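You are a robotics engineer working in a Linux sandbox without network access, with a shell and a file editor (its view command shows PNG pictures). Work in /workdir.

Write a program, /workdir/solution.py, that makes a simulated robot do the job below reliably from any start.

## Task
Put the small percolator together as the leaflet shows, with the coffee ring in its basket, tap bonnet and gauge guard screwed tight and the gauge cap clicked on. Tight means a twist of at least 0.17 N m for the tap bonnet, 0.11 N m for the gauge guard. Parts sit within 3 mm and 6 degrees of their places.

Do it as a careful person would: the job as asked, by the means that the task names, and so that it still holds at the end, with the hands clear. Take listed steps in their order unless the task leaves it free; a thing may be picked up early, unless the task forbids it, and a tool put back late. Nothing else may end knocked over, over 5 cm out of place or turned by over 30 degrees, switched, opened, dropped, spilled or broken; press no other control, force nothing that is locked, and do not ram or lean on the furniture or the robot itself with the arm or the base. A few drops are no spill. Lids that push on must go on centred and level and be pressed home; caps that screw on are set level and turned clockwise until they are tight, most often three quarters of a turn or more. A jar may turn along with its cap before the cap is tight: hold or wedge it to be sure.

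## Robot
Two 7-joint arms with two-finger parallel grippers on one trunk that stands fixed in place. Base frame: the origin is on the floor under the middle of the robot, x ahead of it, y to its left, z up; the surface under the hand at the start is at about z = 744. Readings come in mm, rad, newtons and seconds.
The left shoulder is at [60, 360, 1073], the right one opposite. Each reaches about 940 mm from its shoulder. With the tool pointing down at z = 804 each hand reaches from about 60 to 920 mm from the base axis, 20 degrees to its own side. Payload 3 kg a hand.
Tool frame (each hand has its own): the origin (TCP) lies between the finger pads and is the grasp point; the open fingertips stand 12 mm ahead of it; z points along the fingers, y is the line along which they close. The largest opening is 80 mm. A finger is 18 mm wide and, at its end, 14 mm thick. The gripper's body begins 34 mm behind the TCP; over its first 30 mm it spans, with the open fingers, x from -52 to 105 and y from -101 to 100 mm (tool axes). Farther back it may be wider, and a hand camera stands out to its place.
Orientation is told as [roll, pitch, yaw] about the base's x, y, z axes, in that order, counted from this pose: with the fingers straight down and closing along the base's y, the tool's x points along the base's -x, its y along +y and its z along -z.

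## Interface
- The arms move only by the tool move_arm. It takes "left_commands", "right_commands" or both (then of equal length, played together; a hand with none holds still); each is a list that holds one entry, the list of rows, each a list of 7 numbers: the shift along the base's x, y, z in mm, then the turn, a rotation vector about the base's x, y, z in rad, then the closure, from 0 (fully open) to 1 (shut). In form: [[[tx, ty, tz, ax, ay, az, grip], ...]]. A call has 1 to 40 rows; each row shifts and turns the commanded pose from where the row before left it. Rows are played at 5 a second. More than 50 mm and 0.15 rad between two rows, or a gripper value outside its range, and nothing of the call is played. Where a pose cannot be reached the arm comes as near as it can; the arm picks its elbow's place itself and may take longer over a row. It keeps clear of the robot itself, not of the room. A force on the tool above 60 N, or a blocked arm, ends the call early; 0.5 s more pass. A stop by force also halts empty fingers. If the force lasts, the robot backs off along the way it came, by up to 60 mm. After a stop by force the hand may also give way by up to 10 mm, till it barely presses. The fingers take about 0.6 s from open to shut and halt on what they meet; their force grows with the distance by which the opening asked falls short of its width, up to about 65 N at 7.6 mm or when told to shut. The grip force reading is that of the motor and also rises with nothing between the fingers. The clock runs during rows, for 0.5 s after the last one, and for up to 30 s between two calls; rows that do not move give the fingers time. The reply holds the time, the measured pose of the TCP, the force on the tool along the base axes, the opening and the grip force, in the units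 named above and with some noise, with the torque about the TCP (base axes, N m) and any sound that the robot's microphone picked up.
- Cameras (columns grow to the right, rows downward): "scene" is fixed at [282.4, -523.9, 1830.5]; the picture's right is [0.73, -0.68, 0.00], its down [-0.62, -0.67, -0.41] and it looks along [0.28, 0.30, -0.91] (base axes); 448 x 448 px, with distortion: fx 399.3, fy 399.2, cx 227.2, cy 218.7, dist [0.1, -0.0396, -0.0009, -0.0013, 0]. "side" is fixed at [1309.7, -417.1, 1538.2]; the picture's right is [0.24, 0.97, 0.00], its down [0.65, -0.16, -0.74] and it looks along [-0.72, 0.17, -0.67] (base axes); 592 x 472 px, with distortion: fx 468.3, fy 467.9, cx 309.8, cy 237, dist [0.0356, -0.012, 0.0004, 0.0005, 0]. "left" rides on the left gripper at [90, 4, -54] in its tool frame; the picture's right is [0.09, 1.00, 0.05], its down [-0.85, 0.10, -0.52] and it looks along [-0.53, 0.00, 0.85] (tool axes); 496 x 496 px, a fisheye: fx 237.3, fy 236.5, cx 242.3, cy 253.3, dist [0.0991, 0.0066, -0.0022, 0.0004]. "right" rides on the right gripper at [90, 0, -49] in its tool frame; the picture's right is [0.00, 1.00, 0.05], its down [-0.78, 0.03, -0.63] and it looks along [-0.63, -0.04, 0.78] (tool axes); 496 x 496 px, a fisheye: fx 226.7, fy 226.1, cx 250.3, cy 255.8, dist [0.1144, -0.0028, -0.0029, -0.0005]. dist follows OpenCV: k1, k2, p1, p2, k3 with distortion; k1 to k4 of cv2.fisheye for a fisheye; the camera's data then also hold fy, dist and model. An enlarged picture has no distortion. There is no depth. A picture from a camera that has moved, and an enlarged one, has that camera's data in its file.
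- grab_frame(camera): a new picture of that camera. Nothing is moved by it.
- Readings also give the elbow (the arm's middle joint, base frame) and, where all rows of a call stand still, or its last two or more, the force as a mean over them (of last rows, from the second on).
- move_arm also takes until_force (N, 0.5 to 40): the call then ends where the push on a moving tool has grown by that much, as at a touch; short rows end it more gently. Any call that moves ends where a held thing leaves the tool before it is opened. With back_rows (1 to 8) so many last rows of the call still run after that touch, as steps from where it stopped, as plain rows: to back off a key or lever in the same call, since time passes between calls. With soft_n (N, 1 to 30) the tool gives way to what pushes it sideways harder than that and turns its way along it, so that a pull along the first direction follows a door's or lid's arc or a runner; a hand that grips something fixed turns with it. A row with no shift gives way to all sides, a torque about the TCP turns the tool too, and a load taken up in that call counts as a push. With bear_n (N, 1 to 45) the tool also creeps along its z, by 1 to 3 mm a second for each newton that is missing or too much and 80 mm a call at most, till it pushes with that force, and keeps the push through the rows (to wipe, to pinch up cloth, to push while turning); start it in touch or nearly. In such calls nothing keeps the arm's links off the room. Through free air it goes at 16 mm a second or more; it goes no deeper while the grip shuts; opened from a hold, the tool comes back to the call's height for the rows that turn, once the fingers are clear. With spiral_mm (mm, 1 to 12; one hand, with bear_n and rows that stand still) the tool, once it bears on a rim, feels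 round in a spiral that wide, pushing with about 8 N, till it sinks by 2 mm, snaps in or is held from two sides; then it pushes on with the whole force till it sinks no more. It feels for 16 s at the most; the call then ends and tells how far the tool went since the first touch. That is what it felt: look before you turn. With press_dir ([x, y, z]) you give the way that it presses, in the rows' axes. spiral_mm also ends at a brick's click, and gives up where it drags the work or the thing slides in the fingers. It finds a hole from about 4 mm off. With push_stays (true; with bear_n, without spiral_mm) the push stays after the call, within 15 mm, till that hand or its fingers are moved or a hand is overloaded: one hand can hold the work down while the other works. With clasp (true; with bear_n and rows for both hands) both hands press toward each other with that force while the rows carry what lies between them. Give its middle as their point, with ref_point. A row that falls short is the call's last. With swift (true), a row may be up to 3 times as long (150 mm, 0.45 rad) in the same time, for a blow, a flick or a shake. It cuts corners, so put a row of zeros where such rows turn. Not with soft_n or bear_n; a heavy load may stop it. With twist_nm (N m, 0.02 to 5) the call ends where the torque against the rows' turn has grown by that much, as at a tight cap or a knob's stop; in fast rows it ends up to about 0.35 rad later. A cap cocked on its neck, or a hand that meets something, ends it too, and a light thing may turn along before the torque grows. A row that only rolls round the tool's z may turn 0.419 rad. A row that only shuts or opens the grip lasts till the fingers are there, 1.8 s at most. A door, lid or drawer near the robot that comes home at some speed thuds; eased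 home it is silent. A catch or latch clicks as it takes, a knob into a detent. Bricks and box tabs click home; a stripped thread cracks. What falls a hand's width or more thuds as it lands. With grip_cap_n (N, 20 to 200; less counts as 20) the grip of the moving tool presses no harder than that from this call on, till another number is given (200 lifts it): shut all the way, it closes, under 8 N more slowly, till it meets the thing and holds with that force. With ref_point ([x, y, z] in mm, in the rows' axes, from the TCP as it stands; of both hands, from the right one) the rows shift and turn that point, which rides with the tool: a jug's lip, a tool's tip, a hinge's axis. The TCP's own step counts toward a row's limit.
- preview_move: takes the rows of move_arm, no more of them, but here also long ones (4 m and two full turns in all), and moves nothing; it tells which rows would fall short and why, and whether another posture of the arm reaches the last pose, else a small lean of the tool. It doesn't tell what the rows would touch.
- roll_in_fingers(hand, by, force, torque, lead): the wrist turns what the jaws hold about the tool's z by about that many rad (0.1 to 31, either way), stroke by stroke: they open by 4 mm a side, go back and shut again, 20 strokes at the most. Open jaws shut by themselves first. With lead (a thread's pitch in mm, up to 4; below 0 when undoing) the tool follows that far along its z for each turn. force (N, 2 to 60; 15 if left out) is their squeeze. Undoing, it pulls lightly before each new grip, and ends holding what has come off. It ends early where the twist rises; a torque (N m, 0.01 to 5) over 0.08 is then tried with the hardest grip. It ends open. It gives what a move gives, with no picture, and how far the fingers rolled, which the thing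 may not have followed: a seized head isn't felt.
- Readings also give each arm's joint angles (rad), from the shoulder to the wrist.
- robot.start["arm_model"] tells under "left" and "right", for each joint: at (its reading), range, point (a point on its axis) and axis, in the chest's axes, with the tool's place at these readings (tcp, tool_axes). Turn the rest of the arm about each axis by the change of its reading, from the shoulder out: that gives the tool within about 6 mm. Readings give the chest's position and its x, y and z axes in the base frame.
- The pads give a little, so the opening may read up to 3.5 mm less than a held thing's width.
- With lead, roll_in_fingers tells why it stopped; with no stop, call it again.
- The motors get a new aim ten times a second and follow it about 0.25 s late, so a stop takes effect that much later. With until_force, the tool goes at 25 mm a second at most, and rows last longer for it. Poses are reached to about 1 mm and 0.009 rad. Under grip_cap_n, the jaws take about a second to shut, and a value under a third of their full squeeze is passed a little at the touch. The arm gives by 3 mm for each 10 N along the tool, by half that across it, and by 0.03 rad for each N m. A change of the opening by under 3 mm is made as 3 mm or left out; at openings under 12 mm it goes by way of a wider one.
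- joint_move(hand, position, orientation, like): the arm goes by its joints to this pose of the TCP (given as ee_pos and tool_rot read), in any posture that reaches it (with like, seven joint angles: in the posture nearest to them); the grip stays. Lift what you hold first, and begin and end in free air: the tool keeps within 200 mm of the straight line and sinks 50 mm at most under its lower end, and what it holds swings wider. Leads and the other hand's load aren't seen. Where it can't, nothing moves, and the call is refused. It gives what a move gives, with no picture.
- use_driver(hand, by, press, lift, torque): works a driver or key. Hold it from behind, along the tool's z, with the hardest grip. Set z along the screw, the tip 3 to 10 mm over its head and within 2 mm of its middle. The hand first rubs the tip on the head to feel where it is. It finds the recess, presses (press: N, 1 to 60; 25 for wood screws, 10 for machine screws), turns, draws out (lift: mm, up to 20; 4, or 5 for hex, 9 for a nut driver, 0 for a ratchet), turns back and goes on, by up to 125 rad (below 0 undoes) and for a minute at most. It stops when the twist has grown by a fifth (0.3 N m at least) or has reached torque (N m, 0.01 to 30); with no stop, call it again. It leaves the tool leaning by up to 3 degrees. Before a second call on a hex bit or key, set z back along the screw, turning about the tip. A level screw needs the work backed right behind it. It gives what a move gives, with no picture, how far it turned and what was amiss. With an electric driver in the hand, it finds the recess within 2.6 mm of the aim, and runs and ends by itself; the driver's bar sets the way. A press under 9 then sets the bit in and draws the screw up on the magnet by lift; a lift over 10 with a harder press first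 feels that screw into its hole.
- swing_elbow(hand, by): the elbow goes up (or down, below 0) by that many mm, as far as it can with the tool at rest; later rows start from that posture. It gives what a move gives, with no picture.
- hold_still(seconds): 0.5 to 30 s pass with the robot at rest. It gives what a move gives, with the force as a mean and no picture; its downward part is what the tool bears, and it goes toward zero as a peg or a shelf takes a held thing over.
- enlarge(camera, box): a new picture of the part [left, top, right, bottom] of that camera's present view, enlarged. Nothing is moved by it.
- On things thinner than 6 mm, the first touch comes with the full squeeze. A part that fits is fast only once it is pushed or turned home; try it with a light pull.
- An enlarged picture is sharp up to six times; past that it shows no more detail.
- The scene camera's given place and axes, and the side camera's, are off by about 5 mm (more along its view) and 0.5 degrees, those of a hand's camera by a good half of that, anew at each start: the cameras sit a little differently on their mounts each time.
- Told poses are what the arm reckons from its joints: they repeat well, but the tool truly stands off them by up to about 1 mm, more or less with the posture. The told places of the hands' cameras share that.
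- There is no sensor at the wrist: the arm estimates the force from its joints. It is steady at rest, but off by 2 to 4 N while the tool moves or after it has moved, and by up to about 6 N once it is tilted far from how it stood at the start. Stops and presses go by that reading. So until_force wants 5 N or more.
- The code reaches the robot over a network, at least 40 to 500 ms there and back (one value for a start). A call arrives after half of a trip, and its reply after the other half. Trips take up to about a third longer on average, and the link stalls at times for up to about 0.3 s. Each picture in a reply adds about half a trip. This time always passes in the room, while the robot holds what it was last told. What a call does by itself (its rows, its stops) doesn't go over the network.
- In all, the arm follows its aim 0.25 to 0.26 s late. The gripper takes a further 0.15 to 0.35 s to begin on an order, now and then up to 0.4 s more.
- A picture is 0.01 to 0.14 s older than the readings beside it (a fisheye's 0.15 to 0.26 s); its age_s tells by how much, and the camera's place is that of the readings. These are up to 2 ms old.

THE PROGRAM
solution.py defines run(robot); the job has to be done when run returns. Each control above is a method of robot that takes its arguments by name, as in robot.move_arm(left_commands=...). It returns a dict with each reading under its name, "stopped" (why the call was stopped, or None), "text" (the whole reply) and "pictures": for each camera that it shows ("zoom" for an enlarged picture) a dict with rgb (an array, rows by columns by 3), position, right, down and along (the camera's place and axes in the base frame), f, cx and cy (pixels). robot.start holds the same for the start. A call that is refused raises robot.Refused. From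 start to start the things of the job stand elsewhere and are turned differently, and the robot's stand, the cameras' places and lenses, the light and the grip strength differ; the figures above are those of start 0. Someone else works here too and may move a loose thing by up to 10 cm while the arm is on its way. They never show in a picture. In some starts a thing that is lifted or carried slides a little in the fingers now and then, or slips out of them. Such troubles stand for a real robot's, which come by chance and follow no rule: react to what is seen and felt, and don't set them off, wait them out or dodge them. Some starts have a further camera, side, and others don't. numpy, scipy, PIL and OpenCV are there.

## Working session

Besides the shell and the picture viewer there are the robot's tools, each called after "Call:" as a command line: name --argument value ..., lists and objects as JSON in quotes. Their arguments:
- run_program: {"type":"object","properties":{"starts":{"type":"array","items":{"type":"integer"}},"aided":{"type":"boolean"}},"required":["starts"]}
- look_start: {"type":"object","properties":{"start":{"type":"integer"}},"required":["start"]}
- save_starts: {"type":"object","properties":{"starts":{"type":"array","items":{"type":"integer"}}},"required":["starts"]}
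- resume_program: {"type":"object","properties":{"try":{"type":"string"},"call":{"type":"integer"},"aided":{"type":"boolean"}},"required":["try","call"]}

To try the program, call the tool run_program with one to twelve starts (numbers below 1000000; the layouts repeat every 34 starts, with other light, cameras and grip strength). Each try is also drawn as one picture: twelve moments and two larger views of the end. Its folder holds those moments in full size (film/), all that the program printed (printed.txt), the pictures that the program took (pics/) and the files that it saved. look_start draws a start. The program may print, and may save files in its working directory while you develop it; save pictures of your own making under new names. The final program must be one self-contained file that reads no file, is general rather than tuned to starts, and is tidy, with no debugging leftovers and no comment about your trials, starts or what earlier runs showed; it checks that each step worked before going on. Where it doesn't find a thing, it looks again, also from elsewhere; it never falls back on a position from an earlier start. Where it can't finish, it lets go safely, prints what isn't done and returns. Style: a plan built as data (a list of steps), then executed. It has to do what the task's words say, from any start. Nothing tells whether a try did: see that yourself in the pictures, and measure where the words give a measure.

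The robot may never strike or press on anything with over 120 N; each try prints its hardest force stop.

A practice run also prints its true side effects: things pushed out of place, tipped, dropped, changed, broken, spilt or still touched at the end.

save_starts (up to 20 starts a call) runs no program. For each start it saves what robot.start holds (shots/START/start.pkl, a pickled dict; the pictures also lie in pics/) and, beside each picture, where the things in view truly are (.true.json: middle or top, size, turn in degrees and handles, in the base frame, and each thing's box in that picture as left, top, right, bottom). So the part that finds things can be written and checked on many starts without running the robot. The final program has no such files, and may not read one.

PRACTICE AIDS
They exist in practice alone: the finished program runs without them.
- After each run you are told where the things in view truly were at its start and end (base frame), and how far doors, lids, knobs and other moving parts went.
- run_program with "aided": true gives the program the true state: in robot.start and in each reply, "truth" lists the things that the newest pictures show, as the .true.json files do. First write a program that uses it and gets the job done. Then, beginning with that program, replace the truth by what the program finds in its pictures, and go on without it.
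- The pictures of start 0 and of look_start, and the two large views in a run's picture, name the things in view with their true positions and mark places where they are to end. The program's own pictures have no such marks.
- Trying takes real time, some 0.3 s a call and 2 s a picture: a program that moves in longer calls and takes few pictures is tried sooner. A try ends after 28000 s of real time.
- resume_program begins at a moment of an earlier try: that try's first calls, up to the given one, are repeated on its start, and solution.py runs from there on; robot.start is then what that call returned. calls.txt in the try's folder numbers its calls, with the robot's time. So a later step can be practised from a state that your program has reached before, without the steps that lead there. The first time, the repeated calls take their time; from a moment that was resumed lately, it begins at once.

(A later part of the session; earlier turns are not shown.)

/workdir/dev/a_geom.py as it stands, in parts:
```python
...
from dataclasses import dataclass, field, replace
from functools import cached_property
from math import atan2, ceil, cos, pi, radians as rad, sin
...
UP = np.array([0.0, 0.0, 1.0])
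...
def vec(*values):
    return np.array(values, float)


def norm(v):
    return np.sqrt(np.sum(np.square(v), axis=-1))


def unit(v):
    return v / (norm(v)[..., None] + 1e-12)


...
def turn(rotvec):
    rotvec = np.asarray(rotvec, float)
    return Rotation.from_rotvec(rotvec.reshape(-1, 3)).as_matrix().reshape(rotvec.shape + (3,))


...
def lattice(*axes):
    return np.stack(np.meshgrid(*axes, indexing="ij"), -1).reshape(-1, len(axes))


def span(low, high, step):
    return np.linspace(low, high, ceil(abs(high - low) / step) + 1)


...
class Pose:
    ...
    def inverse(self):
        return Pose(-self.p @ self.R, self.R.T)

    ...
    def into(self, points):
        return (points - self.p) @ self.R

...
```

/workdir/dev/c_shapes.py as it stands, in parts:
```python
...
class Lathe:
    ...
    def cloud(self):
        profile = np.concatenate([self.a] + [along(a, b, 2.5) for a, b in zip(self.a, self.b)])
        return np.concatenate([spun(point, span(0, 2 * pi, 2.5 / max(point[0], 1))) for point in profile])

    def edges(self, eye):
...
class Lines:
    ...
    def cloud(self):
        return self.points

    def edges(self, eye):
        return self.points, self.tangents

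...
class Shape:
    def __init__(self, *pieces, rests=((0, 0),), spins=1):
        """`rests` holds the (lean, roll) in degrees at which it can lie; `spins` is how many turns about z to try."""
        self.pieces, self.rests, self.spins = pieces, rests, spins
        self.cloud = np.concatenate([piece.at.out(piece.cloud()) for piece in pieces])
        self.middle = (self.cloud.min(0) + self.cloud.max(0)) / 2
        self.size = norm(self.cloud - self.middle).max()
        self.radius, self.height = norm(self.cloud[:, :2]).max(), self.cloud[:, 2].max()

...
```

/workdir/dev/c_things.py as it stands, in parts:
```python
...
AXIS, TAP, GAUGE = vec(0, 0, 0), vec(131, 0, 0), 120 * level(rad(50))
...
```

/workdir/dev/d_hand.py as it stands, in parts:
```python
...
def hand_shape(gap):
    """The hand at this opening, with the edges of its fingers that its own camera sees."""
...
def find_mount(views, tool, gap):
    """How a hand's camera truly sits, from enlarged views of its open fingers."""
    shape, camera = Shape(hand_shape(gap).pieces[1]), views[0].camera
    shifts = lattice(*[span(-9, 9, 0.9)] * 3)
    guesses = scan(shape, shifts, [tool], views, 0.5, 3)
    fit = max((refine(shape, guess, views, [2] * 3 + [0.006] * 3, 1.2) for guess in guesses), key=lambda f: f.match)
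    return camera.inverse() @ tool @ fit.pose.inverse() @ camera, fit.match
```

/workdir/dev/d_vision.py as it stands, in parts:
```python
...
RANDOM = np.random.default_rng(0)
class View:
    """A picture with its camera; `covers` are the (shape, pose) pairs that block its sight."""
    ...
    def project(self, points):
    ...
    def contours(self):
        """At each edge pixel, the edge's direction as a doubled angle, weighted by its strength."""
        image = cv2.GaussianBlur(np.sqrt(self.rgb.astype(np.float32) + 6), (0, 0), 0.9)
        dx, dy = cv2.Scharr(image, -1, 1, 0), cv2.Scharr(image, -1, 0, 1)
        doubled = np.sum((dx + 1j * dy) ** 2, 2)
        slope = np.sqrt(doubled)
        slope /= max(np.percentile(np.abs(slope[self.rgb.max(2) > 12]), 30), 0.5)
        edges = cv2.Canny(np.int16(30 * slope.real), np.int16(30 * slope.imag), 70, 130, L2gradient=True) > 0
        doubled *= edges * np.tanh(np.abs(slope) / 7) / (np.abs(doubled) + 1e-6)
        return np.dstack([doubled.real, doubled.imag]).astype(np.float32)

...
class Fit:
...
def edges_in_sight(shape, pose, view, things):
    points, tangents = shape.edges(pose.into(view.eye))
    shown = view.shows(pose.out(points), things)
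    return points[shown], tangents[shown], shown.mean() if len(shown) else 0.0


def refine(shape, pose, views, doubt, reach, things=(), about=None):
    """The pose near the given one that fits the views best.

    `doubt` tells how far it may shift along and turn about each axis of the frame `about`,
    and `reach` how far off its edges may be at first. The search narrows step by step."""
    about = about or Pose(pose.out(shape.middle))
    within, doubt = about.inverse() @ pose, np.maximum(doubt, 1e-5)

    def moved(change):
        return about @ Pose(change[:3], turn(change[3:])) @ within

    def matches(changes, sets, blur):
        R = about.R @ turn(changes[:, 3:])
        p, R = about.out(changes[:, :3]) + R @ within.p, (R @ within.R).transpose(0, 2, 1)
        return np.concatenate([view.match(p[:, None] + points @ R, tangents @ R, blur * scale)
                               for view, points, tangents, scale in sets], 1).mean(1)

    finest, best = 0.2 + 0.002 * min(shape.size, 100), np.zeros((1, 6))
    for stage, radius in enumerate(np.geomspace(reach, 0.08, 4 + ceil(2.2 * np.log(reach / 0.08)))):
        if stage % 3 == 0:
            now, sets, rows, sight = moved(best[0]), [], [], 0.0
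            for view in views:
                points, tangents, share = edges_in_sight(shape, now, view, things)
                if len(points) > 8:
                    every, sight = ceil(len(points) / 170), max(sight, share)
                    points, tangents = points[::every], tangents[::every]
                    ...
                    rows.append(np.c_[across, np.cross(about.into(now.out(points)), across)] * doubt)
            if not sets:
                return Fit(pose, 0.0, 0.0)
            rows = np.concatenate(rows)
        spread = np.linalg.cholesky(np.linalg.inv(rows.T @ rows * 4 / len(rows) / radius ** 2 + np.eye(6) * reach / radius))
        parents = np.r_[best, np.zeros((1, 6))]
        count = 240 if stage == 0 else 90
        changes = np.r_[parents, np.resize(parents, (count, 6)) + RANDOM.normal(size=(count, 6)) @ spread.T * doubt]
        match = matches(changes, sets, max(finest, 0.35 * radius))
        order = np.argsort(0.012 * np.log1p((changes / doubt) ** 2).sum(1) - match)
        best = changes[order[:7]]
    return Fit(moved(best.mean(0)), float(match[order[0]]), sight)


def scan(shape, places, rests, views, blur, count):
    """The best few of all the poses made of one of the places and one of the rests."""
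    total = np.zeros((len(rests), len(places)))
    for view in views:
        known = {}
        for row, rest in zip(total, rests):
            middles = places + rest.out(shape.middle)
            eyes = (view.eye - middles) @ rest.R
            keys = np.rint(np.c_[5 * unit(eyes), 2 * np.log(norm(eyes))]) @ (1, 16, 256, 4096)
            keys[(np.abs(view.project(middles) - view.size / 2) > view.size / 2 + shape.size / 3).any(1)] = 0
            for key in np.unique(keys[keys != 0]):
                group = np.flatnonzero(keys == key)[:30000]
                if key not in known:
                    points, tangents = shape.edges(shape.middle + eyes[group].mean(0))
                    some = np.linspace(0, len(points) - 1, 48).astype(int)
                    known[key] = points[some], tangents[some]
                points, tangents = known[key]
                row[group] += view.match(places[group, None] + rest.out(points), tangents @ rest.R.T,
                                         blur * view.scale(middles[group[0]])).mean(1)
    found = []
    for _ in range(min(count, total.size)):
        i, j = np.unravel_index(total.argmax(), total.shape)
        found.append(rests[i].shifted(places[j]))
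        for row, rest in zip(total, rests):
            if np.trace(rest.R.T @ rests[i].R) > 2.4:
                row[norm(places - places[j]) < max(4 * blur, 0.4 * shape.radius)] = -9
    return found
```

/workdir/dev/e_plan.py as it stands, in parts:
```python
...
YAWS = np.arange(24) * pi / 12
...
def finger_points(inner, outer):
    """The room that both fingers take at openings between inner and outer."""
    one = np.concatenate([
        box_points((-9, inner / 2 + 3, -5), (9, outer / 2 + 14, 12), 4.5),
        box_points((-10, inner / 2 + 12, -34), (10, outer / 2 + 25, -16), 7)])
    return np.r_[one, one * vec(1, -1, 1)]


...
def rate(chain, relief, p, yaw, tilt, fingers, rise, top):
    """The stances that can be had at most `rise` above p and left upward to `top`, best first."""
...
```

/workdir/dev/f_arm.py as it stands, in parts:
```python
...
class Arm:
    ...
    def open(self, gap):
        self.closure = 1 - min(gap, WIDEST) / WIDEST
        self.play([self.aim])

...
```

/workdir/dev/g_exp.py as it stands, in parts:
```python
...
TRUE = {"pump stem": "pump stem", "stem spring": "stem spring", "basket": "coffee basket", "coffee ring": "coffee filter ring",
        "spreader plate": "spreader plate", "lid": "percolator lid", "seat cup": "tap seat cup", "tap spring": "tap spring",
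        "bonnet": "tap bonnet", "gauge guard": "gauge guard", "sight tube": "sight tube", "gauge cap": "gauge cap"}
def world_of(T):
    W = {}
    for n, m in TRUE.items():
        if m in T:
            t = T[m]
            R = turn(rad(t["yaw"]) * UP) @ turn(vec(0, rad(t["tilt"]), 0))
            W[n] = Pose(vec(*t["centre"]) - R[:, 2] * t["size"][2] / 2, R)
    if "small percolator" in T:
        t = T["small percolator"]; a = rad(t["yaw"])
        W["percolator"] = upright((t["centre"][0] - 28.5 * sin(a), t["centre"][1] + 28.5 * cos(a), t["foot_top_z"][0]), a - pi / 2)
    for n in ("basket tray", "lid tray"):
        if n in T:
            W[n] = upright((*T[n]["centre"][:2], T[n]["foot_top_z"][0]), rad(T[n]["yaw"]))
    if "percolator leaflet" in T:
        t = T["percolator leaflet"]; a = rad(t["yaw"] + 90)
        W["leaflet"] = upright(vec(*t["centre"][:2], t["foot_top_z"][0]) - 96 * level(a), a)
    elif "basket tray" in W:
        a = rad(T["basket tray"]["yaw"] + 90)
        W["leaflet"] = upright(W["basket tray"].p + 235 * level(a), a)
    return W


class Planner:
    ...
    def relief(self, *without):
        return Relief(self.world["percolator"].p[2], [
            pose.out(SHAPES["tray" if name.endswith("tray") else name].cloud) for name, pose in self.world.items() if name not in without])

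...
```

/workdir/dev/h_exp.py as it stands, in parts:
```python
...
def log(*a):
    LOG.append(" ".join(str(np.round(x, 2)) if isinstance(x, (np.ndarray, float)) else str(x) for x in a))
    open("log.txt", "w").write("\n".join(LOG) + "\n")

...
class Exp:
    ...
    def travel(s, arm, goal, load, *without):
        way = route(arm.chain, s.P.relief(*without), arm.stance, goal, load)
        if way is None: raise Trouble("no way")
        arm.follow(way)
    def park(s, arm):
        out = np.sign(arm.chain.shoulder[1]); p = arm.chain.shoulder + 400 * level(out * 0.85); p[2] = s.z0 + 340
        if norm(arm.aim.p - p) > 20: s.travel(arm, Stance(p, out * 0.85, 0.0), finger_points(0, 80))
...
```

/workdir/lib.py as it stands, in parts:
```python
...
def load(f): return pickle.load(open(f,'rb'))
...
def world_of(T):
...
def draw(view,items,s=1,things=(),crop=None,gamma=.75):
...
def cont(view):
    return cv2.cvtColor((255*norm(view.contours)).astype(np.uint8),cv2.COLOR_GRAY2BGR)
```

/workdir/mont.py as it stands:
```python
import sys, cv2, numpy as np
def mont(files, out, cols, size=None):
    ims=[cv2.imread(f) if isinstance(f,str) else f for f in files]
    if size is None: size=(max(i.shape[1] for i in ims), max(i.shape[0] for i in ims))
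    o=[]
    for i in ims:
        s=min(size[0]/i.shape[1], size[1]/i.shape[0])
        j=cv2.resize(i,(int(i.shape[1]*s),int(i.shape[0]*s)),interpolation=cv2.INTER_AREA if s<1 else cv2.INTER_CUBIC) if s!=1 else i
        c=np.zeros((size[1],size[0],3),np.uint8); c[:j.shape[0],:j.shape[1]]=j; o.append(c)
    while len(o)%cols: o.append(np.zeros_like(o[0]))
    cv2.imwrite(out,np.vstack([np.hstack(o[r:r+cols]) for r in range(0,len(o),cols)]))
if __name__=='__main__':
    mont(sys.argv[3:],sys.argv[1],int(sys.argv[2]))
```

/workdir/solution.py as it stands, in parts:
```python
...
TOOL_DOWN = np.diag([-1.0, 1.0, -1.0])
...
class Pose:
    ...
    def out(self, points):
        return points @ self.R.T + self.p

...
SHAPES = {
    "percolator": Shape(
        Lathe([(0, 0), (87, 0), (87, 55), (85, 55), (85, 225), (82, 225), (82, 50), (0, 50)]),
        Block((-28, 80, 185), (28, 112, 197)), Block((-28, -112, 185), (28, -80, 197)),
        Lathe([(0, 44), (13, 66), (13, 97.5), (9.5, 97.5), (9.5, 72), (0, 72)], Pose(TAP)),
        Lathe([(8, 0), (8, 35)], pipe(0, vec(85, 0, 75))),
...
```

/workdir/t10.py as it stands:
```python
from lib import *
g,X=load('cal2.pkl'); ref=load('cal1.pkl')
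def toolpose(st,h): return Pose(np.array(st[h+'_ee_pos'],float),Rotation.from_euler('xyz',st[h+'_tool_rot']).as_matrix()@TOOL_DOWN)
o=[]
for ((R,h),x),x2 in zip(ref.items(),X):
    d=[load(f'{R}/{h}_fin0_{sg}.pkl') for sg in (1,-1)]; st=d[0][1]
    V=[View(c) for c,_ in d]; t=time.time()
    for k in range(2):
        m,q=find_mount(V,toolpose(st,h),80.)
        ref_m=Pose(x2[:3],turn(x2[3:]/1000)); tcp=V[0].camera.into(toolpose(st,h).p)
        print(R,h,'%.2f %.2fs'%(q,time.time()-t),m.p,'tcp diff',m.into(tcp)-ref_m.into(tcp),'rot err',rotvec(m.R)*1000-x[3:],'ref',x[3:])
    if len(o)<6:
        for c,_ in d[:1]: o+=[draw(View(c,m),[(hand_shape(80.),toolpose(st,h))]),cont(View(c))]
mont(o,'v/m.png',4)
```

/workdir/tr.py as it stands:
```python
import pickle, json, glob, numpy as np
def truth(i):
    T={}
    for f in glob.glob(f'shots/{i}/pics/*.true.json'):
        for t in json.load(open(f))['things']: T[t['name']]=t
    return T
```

View /workdir/v/m.png

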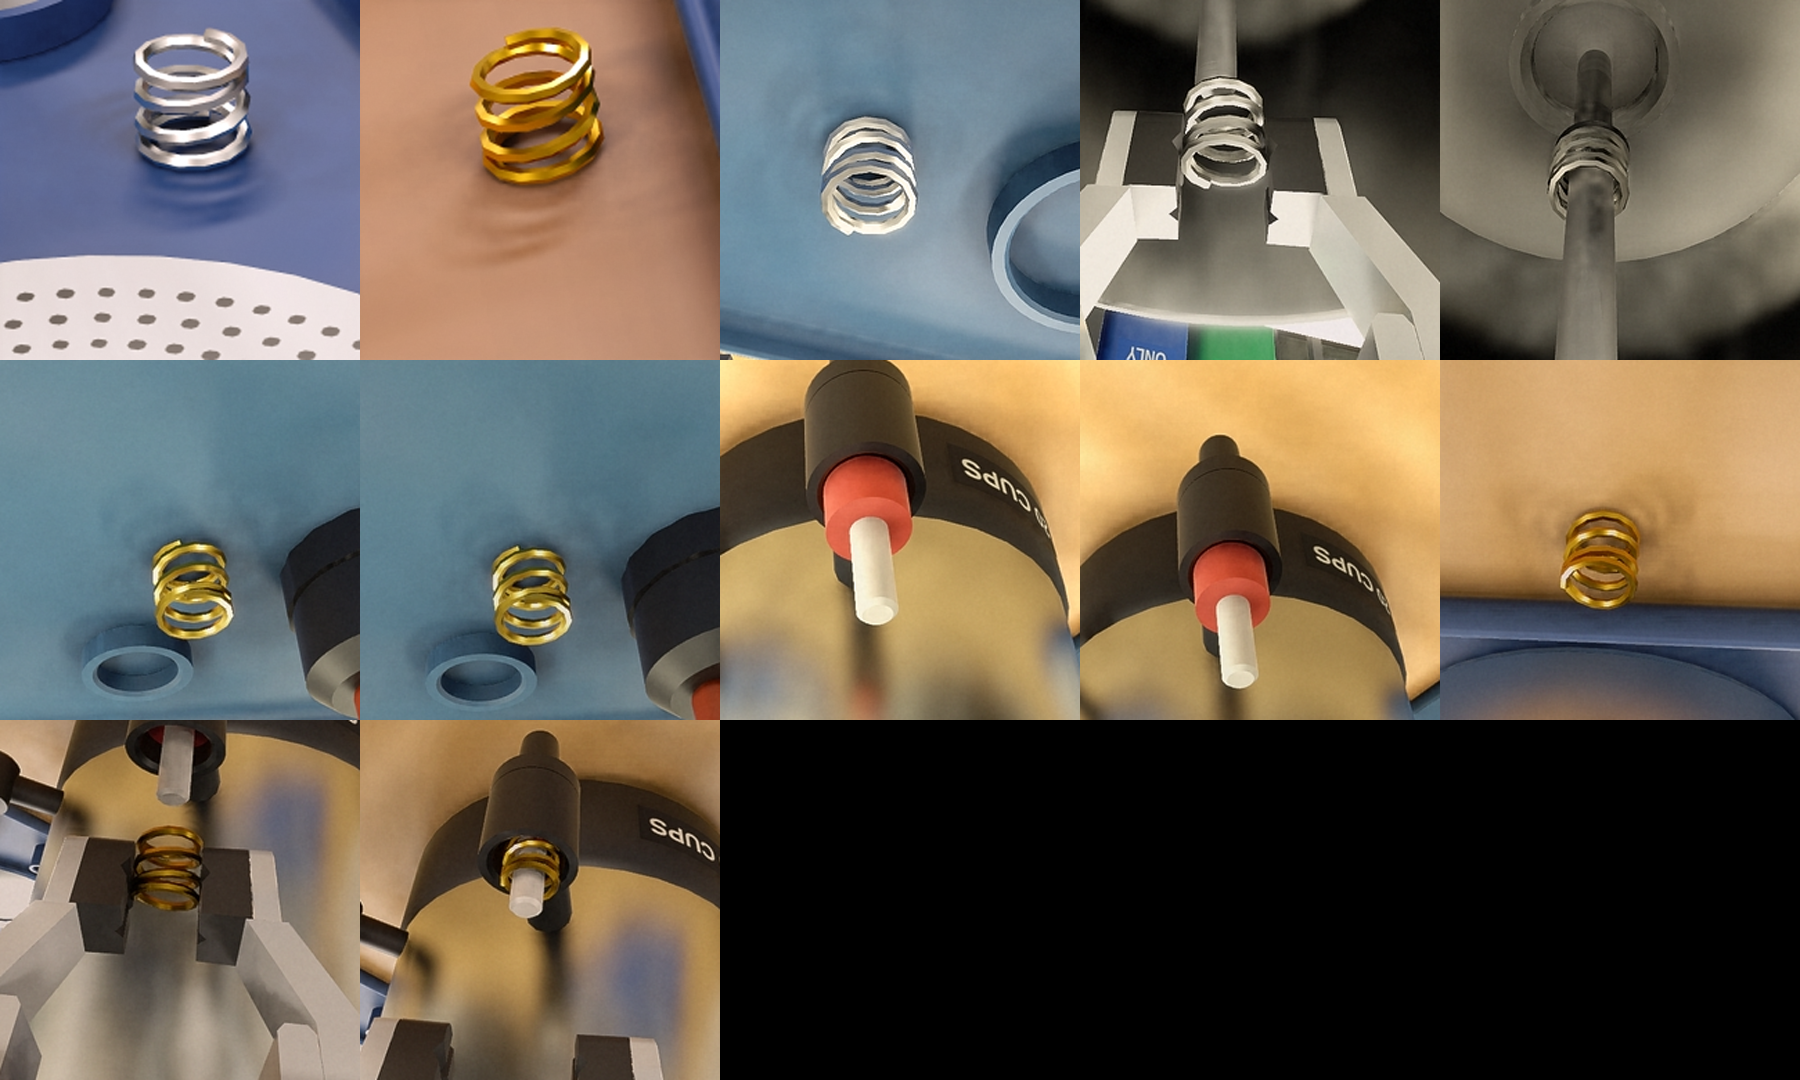

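```bash
cd /workdir && sed -i 's/^from functools import cached_property/from functools import cached_property, lru_cache/' dev/a_geom.py && python - <<'E'
s=open('dev/d_vision.py').read()
s=s.replace('''            keys[(np.abs(view.project(middles) - view.size / 2) > view.size / 2 + shape.size / 3).any(1)] = 0
            for key in np.unique(keys[keys != 0]):''','''            for key in np.unique(keys):''')
s=s.replace("finest, best = 0.2 + 0.002 * min(shape.size, 100), np.zeros((1, 6))","best = np.zeros((1, 6))").replace("max(finest, 0.35 * radius)","max(shape.rough, 0.35 * radius)")
open('dev/d_vision.py','w').write(s)
s=open('dev/c_shapes.py').read()
s=s.replace("spins=1):","spins=1, rough=0.25):").replace("self.pieces, self.rests, self.spins = pieces, rests, spins","self.pieces, self.rests, self.spins, self.rough = pieces, rests, spins, rough")
open('dev/c_shapes.py','w').write(s)
s=open('dev/d_hand.py').read()
s=s.replace("pieces[1])","pieces[1], rough=0.12)")
open('dev/d_hand.py','w').write(s)
E
python t10.py
```

```text
runs/008_start1 left 0.74 0.24s [1.93 0.69 0.15] tcp diff [-0.16 -0.11  0.14] rot err [ 2.06 -2.89 -2.55] ref [-3.36 -0.2   0.82]
runs/008_start1 left 0.73 0.37s [2.05 0.43 0.36] tcp diff [-0.18 -0.11  0.09] rot err [-1.05 -4.06 -2.48] ref [-3.36 -0.2   0.82]
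runs/008_start1 right 0.70 0.21s [ 2.43 -2.7   5.73] tcp diff [0.07 0.07 0.06] rot err [ 5.44 -1.02 -2.78] ref [-9.6  -1.47  1.75]
runs/008_start1 right 0.68 0.35s [ 2.1  -2.7   5.74] tcp diff [0.1  0.09 0.03] rot err [ 5.63  1.88 -3.84] ref [-9.6  -1.47  1.75]
runs/008_start3 left 0.76 0.20s [ 1.46  3.2  -0.78] tcp diff [-0.05  0.08  0.13] rot err [ 1.36 -0.71  1.42] ref [-2.3   5.37 -1.4 ]
runs/008_start3 left 0.76 0.33s [ 1.67  3.31 -0.89] tcp diff [-0.08  0.12  0.16] rot err [ 2.97 -2.38  2.19] ref [-2.3   5.37 -1.4 ]
runs/008_start3 right 0.73 0.20s [ 0.56 -1.22 -6.99] tcp diff [-0.04  0.2   0.15] rot err [-0.28 -1.58  2.29] ref [ 0.66 -1.2  -1.53]
runs/008_start3 right 0.73 0.33s [ 0.2  -1.3  -6.95] tcp diff [0.01 0.2  0.14] rot err [-1.06  0.97  1.04] ref [ 0.66 -1.2  -1.53]
runs/008_start5 left 0.71 0.20s [ 3.76 -0.07 -2.23] tcp diff [0.04 0.02 0.05] rot err [-1.11 -2.76 -4.09] ref [1.26 2.47 2.14]
runs/008_start5 left 0.71 0.33s [ 3.66  0.09 -2.35] tcp diff [0.07 0.03 0.07] rot err [ 0.81 -2.06 -4.3 ] ref [1.26 2.47 2.14]
runs/008_start5 right 0.70 0.20s [-0.57 -2.6   4.96] tcp diff [ 0.09  0.01 -0.06] rot err [-0.09 -3.03 -2.98] ref [ 2.43 -3.47 -2.46]
runs/008_start5 right 0.65 0.35s [-1.75 -2.7   5.19] tcp diff [ 0.28 -0.02 -0.14] rot err [-1.96  6.74 -6.9 ] ref [ 2.43 -3.47 -2.46]
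runs/008_start7 left 0.73 0.21s [-0.11 -0.48  2.61] tcp diff [-0.21  0.04  0.02] rot err [-0.17 -4.3  -0.63] ref [ 2.33  5.02 -0.32]
runs/008_start7 left 0.73 0.34s [-0.21 -0.62  2.67] tcp diff [-0.19  0.03  0.04] rot err [-1.89 -3.35 -0.49] ref [ 2.33  5.02 -0.32]
runs/008_start7 right 0.69 0.20s [-1.68  1.18 -0.77] tcp diff [-0.04  0.11  0.14] rot err [ 2.5   0.54 -0.24] ref [-1.6  -1.42  5.52]
runs/008_start7 right 0.68 0.33s [-1.61  1.52 -0.9 ] tcp diff [-0.06  0.13  0.11] rot err [6.43 0.16 0.27] ref [-1.6  -1.42  5.52]
```

```bash
cd /workdir && python - <<'E'
s=open('dev/d_vision.py').read()
a=s.index('def refine('); b=s.index('def scan(')
s=s[:a]+'''class Fitting:
    """Seeks the pose near a guess at which a shape's edges lie on those of the views.

    `doubt` tells how far it may shift along and turn about each axis of the frame `about`.
    A change holds these six amounts as multiples of the doubt."""

    def __init__(self, shape, guess, views, doubt, things=(), about=None):
        self.shape, self.views, self.things, self.doubt = shape, views, things, np.array(doubt, float)
        self.about = about or Pose(guess.out(shape.middle))
        self.within = self.about.inverse() @ guess

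    def pose(self, change):
        change = change * self.doubt
        return self.about @ Pose(change[:3], turn(change[3:])) @ self.within

    def gather(self, change):
        """Takes the edges in sight, and how far a change moves each of them across the picture."""
        pose, self.edges, self.sight, effects = self.pose(change), [], 0.0, []
        for view in self.views:
            points, tangents, share = edges_in_sight(self.shape, pose, view, self.things)
            if len(points) > 8:
                every, self.sight = ceil(len(points) / 200), max(self.sight, share)
                points, tangents = points[::every], tangents[::every]
                across = unit(np.cross(tangents, points - pose.into(view.eye)))
                self.edges.append((view, points, tangents, across, view.scale(pose.out(points).mean(0))))
                across = across @ pose.R.T @ self.about.R
                effects.append(np.c_[across, np.cross(self.about.into(pose.out(points)), across)] * self.doubt)
        self.effect = np.concatenate(effects) if effects else None
        return bool(effects)

    def matches(self, changes, blur, aside=0.0):
        changes = changes * self.doubt
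        R = self.about.R @ turn(changes[:, 3:])
        p, R = self.about.out(changes[:, :3]) + R @ self.within.p, (R @ self.within.R).transpose(0, 2, 1)
        return np.concatenate([view.match(p[:, None] + (points + aside * across) @ R, tangents @ R, blur * scale)
                               for view, points, tangents, across, scale in self.edges], 1)

    def polish(self, change):
        """Draws each edge to the nearest one in its picture."""
        width = np.concatenate([np.full(len(e[1]), max(self.shape.rough, 1 / e[4])) for e in self.edges])
        steps = span(-3, 3, 0.5)[:, None]
        for _ in range(4):
            seen = self.matches(change[None], 0, (steps * width)[..., None]).clip(1e-3) ** 2 * np.exp(-steps ** 2 / 4)
            weight = np.sqrt(seen.max(0)) * 60 / max(len(width), 150) / width ** 2
            miss = width * np.sum(seen * steps, 0) / seen.sum(0)
            hold = 2 / (2 + change ** 2)
            change = change + np.linalg.solve(self.effect.T * weight @ self.effect + np.diag(hold),
                                              self.effect.T @ (weight * miss) - hold * change)
        return change

    def solve(self, reach):
        """`reach` is how far off the edges may be; a random search narrows down from there."""
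        best = np.zeros((1, 6))
        for stage, radius in enumerate(np.geomspace(reach, 0.4, 3 + ceil(2.2 * np.log(reach / 0.4)))):
            if stage % 3 == 0 and not self.gather(best[0]):
                return Fit(self.pose(best[0]), 0.0, 0.0)
            firmness = self.effect.T @ self.effect * 4 / len(self.effect) / radius ** 2 + np.eye(6) * reach / radius
            jumps = RANDOM.multivariate_normal(np.zeros(6), np.linalg.inv(firmness), 90 if stage else 300)
            parents = np.r_[best, np.zeros((1, 6))]
            changes = np.r_[parents, np.resize(parents, jumps.shape) + jumps]
            match = self.matches(changes, max(self.shape.rough, 0.35 * radius)).mean(1)
            best = changes[np.argsort(0.012 * np.log1p(changes ** 2).sum(1) - match)[:7]]
        change = self.polish(best[0])
        return Fit(self.pose(change), float(self.matches(change[None], self.shape.rough).mean()), self.sight)


'''+s[b:]
open('dev/d_vision.py','w').write(s)
s=open('dev/d_hand.py').read()
s=s.replace("refine(shape, guess, views, [2] * 3 + [0.006] * 3, 1.2)","Fitting(shape, guess, views, [2] * 3 + [0.006] * 3).solve(1.0)")
open('dev/d_hand.py','w').write(s)
E
python t10.py
```

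```text
Traceback (most recent call last):
  File "/workdir/t10.py", line 9, in <module>
    m,q=find_mount(V,toolpose(st,h),80.)
        ~~~~~~~~~~^^^^^^^^^^^^^^^^^^^^^^
  File "dev/d_hand.py", line 24, in find_mount
    fit = max((Fitting(shape, guess, views, [2] * 3 + [0.006] * 3).solve(1.0) for guess in guesses), key=lambda f: f.match)
  File "dev/d_hand.py", line 24, in <genexpr>
    fit = max((Fitting(shape, guess, views, [2] * 3 + [0.006] * 3).solve(1.0) for guess in guesses), key=lambda f: f.match)
               ~~~~~~~~~~~~~~~~~~~~~~~~~~~~~~~~~~~~~~~~~~~~~~~~~~~~~~~~~^^^^^
  File "dev/d_vision.py", line 145, in solve
    change = self.polish(best[0])
  File "dev/d_vision.py", line 125, in polish
    seen = self.matches(change[None], 0, (steps * width)[..., None]).clip(1e-3) ** 2 * np.exp(-steps ** 2 / 4)
           ~~~~~~~~~~~~^^^^^^^^^^^^^^^^^^^^^^^^^^^^^^^^^^^^^^^^^^^^^
  File "dev/d_vision.py", line 117, in matches
    return np.concatenate([view.match(p[:, None] + (points + aside * across) @ R, tangents @ R, blur * scale)
                                                             ~~~~~~^~~~~~~~
ValueError: operands could not be broadcast together with shapes (13,306,1) (153,3) 
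```

```bash
cd /workdir && python - <<'E'
s=open('dev/d_vision.py').read()
a=s.index('    def matches('); b=s.index('    def solve(')
s=s[:a]+'''    def matches(self, changes, blur):
        changes = changes * self.doubt
        R = self.about.R @ turn(changes[:, 3:])
        p, R = self.about.out(changes[:, :3]) + R @ self.within.p, (R @ self.within.R).transpose(0, 2, 1)
        return np.concatenate([view.match(p[:, None] + points @ R, tangents @ R, blur * scale)
                               for view, points, tangents, _, scale in self.edges], 1)

    def polish(self, change):
        """Draws each edge to the nearest one in its picture."""
        pose, steps, weights, misses = self.pose(change), span(-3, 3, 0.5)[:, None], [], []
        for view, points, tangents, across, scale in self.edges:
            width = max(self.shape.rough, 1 / scale)
            seen = view.match(pose.out(points + width * steps[..., None] * across), tangents @ pose.R.T, width * scale / 2)
            seen = seen.clip(1e-3) ** 2 * np.exp(-steps ** 2 / 4)
            weights.append(np.sqrt(seen.max(0)) / width ** 2)
            misses.append(width * np.sum(seen * steps, 0) / seen.sum(0))
        pull, hold = self.effect.T * np.concatenate(weights), 2 / (2 + change ** 2)
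        return change + np.linalg.solve(pull @ self.effect + np.diag(hold), pull @ np.concatenate(misses) - hold * change)

'''+s[b:]
s=s.replace('''        change = self.polish(best[0])
''','''        change = best[0]
        for _ in range(5):
            change = self.polish(change)
''')
open('dev/d_vision.py','w').write(s)
E
python t10.py
```

```text
runs/008_start1 left 0.74 0.20s [1.7  0.68 0.08] tcp diff [-0.13 -0.07  0.16] rot err [ 2.49 -1.12 -3.45] ref [-3.36 -0.2   0.82]
runs/008_start1 left 0.74 0.32s [1.73 0.68 0.09] tcp diff [-0.13 -0.07  0.16] rot err [ 2.5  -1.31 -3.36] ref [-3.36 -0.2   0.82]
runs/008_start1 right 0.71 0.19s [ 2.79 -3.02  5.93] tcp diff [-0.    0.07  0.07] rot err [ 1.53 -3.4  -0.93] ref [-9.6  -1.47  1.75]
runs/008_start1 right 0.71 0.31s [ 2.8  -3.02  5.93] tcp diff [-0.    0.07  0.07] rot err [ 1.53 -3.5  -0.87] ref [-9.6  -1.47  1.75]
runs/008_start3 left 0.77 0.19s [ 1.19  3.17 -0.86] tcp diff [-0.01  0.11  0.21] rot err [1.33 1.22 0.15] ref [-2.3   5.37 -1.4 ]
runs/008_start3 left 0.77 0.30s [ 1.19  3.17 -0.86] tcp diff [-0.01  0.11  0.21] rot err [1.33 1.22 0.15] ref [-2.3   5.37 -1.4 ]
runs/008_start3 right 0.73 0.19s [ 0.73 -0.85 -7.24] tcp diff [-0.04  0.23  0.19] rot err [ 3.87 -2.98  3.  ] ref [ 0.66 -1.2  -1.53]
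runs/008_start3 right 0.73 0.30s [ 0.73 -0.85 -7.24] tcp diff [-0.04  0.23  0.19] rot err [ 3.89 -2.94  3.  ] ref [ 0.66 -1.2  -1.53]
runs/008_start5 left 0.71 0.19s [ 3.69  0.12 -2.4 ] tcp diff [0.05 0.07 0.09] rot err [ 1.54 -2.25 -4.3 ] ref [1.26 2.47 2.14]
runs/008_start5 left 0.71 0.30s [ 3.68  0.11 -2.4 ] tcp diff [0.05 0.07 0.09] rot err [ 1.52 -2.16 -4.34] ref [1.26 2.47 2.14]
runs/008_start5 right 0.70 0.18s [-0.22 -2.49  4.84] tcp diff [ 0.03  0.05 -0.05] rot err [ 1.88 -5.95 -1.94] ref [ 2.43 -3.47 -2.46]
runs/008_start5 right 0.70 0.30s [-0.2  -2.49  4.85] tcp diff [ 0.03  0.05 -0.05] rot err [ 1.8  -6.08 -1.9 ] ref [ 2.43 -3.47 -2.46]
runs/008_start7 left 0.73 0.19s [-0.56 -0.46  2.59] tcp diff [-0.14  0.07  0.06] rot err [ 0.15 -0.66 -2.  ] ref [ 2.33  5.02 -0.32]
runs/008_start7 left 0.73 0.32s [-0.56 -0.46  2.59] tcp diff [-0.14  0.07  0.06] rot err [ 0.15 -0.66 -2.  ] ref [ 2.33  5.02 -0.32]
runs/008_start7 right 0.69 0.18s [-1.4   1.09 -0.73] tcp diff [-0.07  0.1   0.17] rot err [ 1.4  -1.78  0.76] ref [-1.6  -1.42  5.52]
runs/008_start7 right 0.69 0.29s [-1.41  1.09 -0.74] tcp diff [-0.07  0.11  0.17] rot err [ 1.42 -1.72  0.73] ref [-1.6  -1.42  5.52]
```

```bash
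cd /workdir && cat >> lib.py <<'E'
def toolpose(st,h): return Pose(np.array(st[h+'_ee_pos'],float),Rotation.from_euler('xyz',st[h+'_tool_rot']).as_matrix()@TOOL_DOWN)
def survey(i):
    D=load(f'runs/010_start{i}/survey.pkl'); V={}
    for h in ('left','right'):
        m,q=find_mount([View(D[f'{h}_fin{s}'][0]) for s in (1,-1)],toolpose(D[h+'_0'][1],h),80.)
        for k,(c,st) in D.items():
            if k.startswith(h): V[k]=View(c,m,[(hand_shape(80.),toolpose(st,h))])
        V[h]=(m,q)
    return V
SURVEYS=[0,1,4,9,12,13,14,16,21,27,29,31]
E
cat > t11.py <<'E'
from lib import *
o=[]
for i in SURVEYS[2:4]:
    V=survey(i); W=world_of(truth(i)); print(V['left'][1],V['right'][1])
    th=[(SHAPES[n],p) for n,p in W.items()]
    for k in ('left_1','right_1') if i==4 else ('left_1_10',):
        o+=[draw(V[k],th+V[k].covers,1.3,th),cv2.resize(cont(V[k]),None,fx=1.3,fy=1.3)]
mont(o[::2]+o[1::2],'v/m.png',3)
E
python t11.py
```

```text
0.7810034155845642 0.7440407872200012
0.7556268572807312 0.7635015845298767
```

View /workdir/v/m.png

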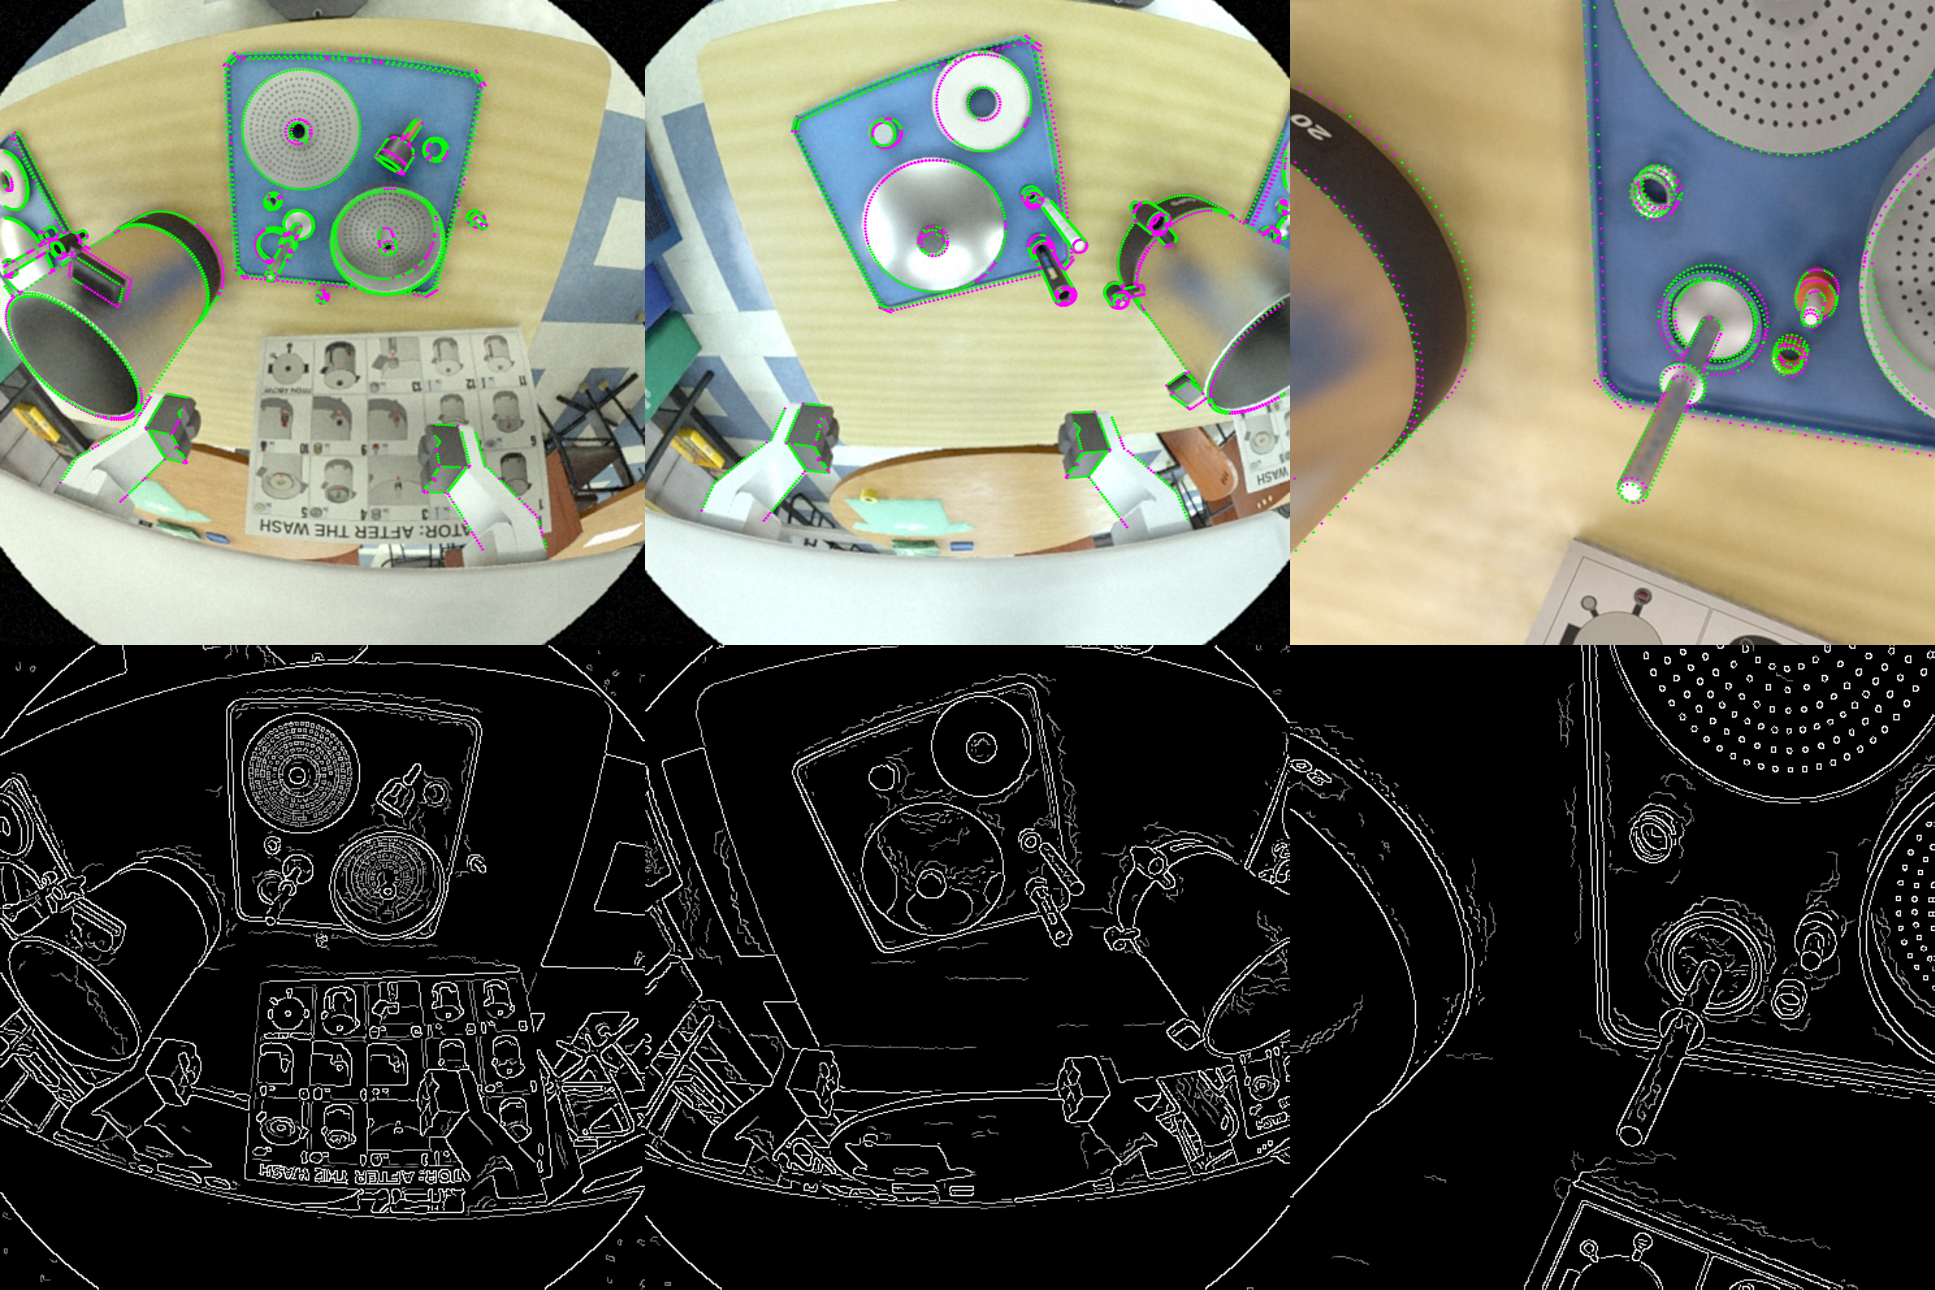

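```bash
cd /workdir && python - <<'E'
s=open('dev/d_vision.py').read()
s=s.replace('''        doubled *= edges * np.tanh(np.abs(slope) / 7) / (np.abs(doubled) + 1e-6)
''','''        crisp = cv2.morphologyEx(np.abs(slope), cv2.MORPH_TOPHAT, np.ones((7, 7))) / 4.5
        doubled *= edges * crisp ** 3 / (1 + crisp ** 3) / (np.abs(doubled) + 1e-6)
''')
open('dev/d_vision.py','w').write(s)
s=open('dev/g_exp.py').read()
s=s.replace('SHAPES["tray" if name.endswith("tray") else name]','SHAPES[name]').replace('rad(T[n]["yaw"]))','rad(T[n]["yaw"] + 90))')
open('dev/g_exp.py','w').write(s)
E
cat > dev/x2.py <<'E'

def run(robot):
    import pickle
    e = Exp(robot); out = {}; rng = np.random.default_rng(int(abs(e.z0 * 7 + e.world["percolator"].p[0])))
    def st(arm): return {k: v for k, v in arm.reply.items() if k not in ("pictures", "text", "truth", "arm_model")}
    def frame(arm, name):
        r = robot.grab_frame(camera=arm.side); out[name] = (r["pictures"][arm.side], st(arm), r["truth"], arm.side)
        e.T.update({t["name"]: t for t in r["truth"]}); e.world.update(world_of(e.T)); return out[name][0]
    def zoom(arm, c, pts, name, m=0):
        u = project(c, pts); lo, hi = u.min(0), u.max(0); h = (hi - lo).max() * m
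        box = [int(v) for v in np.clip([*(lo - h), *(hi + h)], 0, 496)]
        try: r = robot.enlarge(camera=arm.side, box=box)
        except robot.Refused as x: return log("refused", name, x)
        out[name] = (r["pictures"]["zoom"], st(arm), list(e.T.values()), arm.side)
    for h, arm in e.arms.items():
        c = frame(arm, h + "_0")
        for sg in (1, -1):
            zoom(arm, c, arm.pose.out(np.array([[x, sg * y, z] for x in (-12, 14) for y, z in ((36, 16), (58, 16), (40, -34), (72, -34))])), f"{h}_fin{sg}")
    for h in ("left", "right"):
        arm = e.arms[h]; e.park(e.arms["left" if h == "right" else "right"])
        names = [n for n in TRUE if (n in ("coffee ring", "lid", "gauge guard", "sight tube", "gauge cap")) == (h == "right")]
        for n in names + ["tap", "gauge", "axis", "basket tray" if h == "left" else "lid tray"]:
          for k, tilts in enumerate(([25, 18], [0, -10])):
            pot = e.world["percolator"]; cl = SHAPES["percolator"].cloud
            if n in SHAPES:
                if n not in e.world: continue
                pts = e.world[n].out(SHAPES[n].cloud)
                if n.endswith("tray"): pts = e.world[n].out(SHAPES[n].pieces[-1 - k].at.out(SHAPES[n].pieces[-1 - k].cloud() * (2.5, 2.5, 1)))
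            elif n == "axis": pts = pot.out(cl[cl[:, 2] > 180])
            else: pts = pot.out(cl[norm((cl - (TAP if n == "tap" else GAUGE))[:, :2]) < 30])
            top = vec(*pts.mean(0)[:2], pts[:, 2].max() + (70 if n == "axis" else 30))
            yaw, tilt = lattice(YAWS, np.radians(tilts)).T
            ss = rate(arm.chain, e.P.relief(), np.tile(top, (len(yaw), 1)), yaw, tilt, finger_points(70, 90) + 20 * UP, 40, top[2] + 60)
            if not ss: continue
            s = ss[rng.integers(min(len(ss), 6))]
            try: e.travel(arm, s, finger_points(0, 80))
            except Trouble as t: log(n, t); continue
            c = frame(arm, f"{h}:{n}:{k}:f"); zoom(arm, c, pts, f"{h}:{n}:{k}:z", 0.15)
            if n == "axis": zoom(arm, c, pot.out(cl[(norm(cl[:, :2]) < 30) & (cl[:, 2] > 50)]), f"{h}:well:{k}:z", 0.2)
    pickle.dump(out, open("views.pkl", "wb"))
E
sh mk.sh a_geom.py b_kin.py c_shapes.py c_things.py e_plan.py f_arm.py g_exp.py h_exp.py x2.py; python -c "
from tr import truth
print([(i,truth(i)['tap bonnet']['tilt'],'percolator leaflet' in truth(i),'basket tray' in truth(i),'lid tray' in truth(i)) for i in range(34) if 'tap bonnet' in truth(i) and 'percolator leaflet' in truth(i)])"
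```

```text
865 ../solution.py
[(6, 93, True, True, True), (8, 0, True, True, True), (13, 90, True, True, False), (14, 103, True, True, True), (16, 103, True, True, True), (28, 0, True, True, True)]
```

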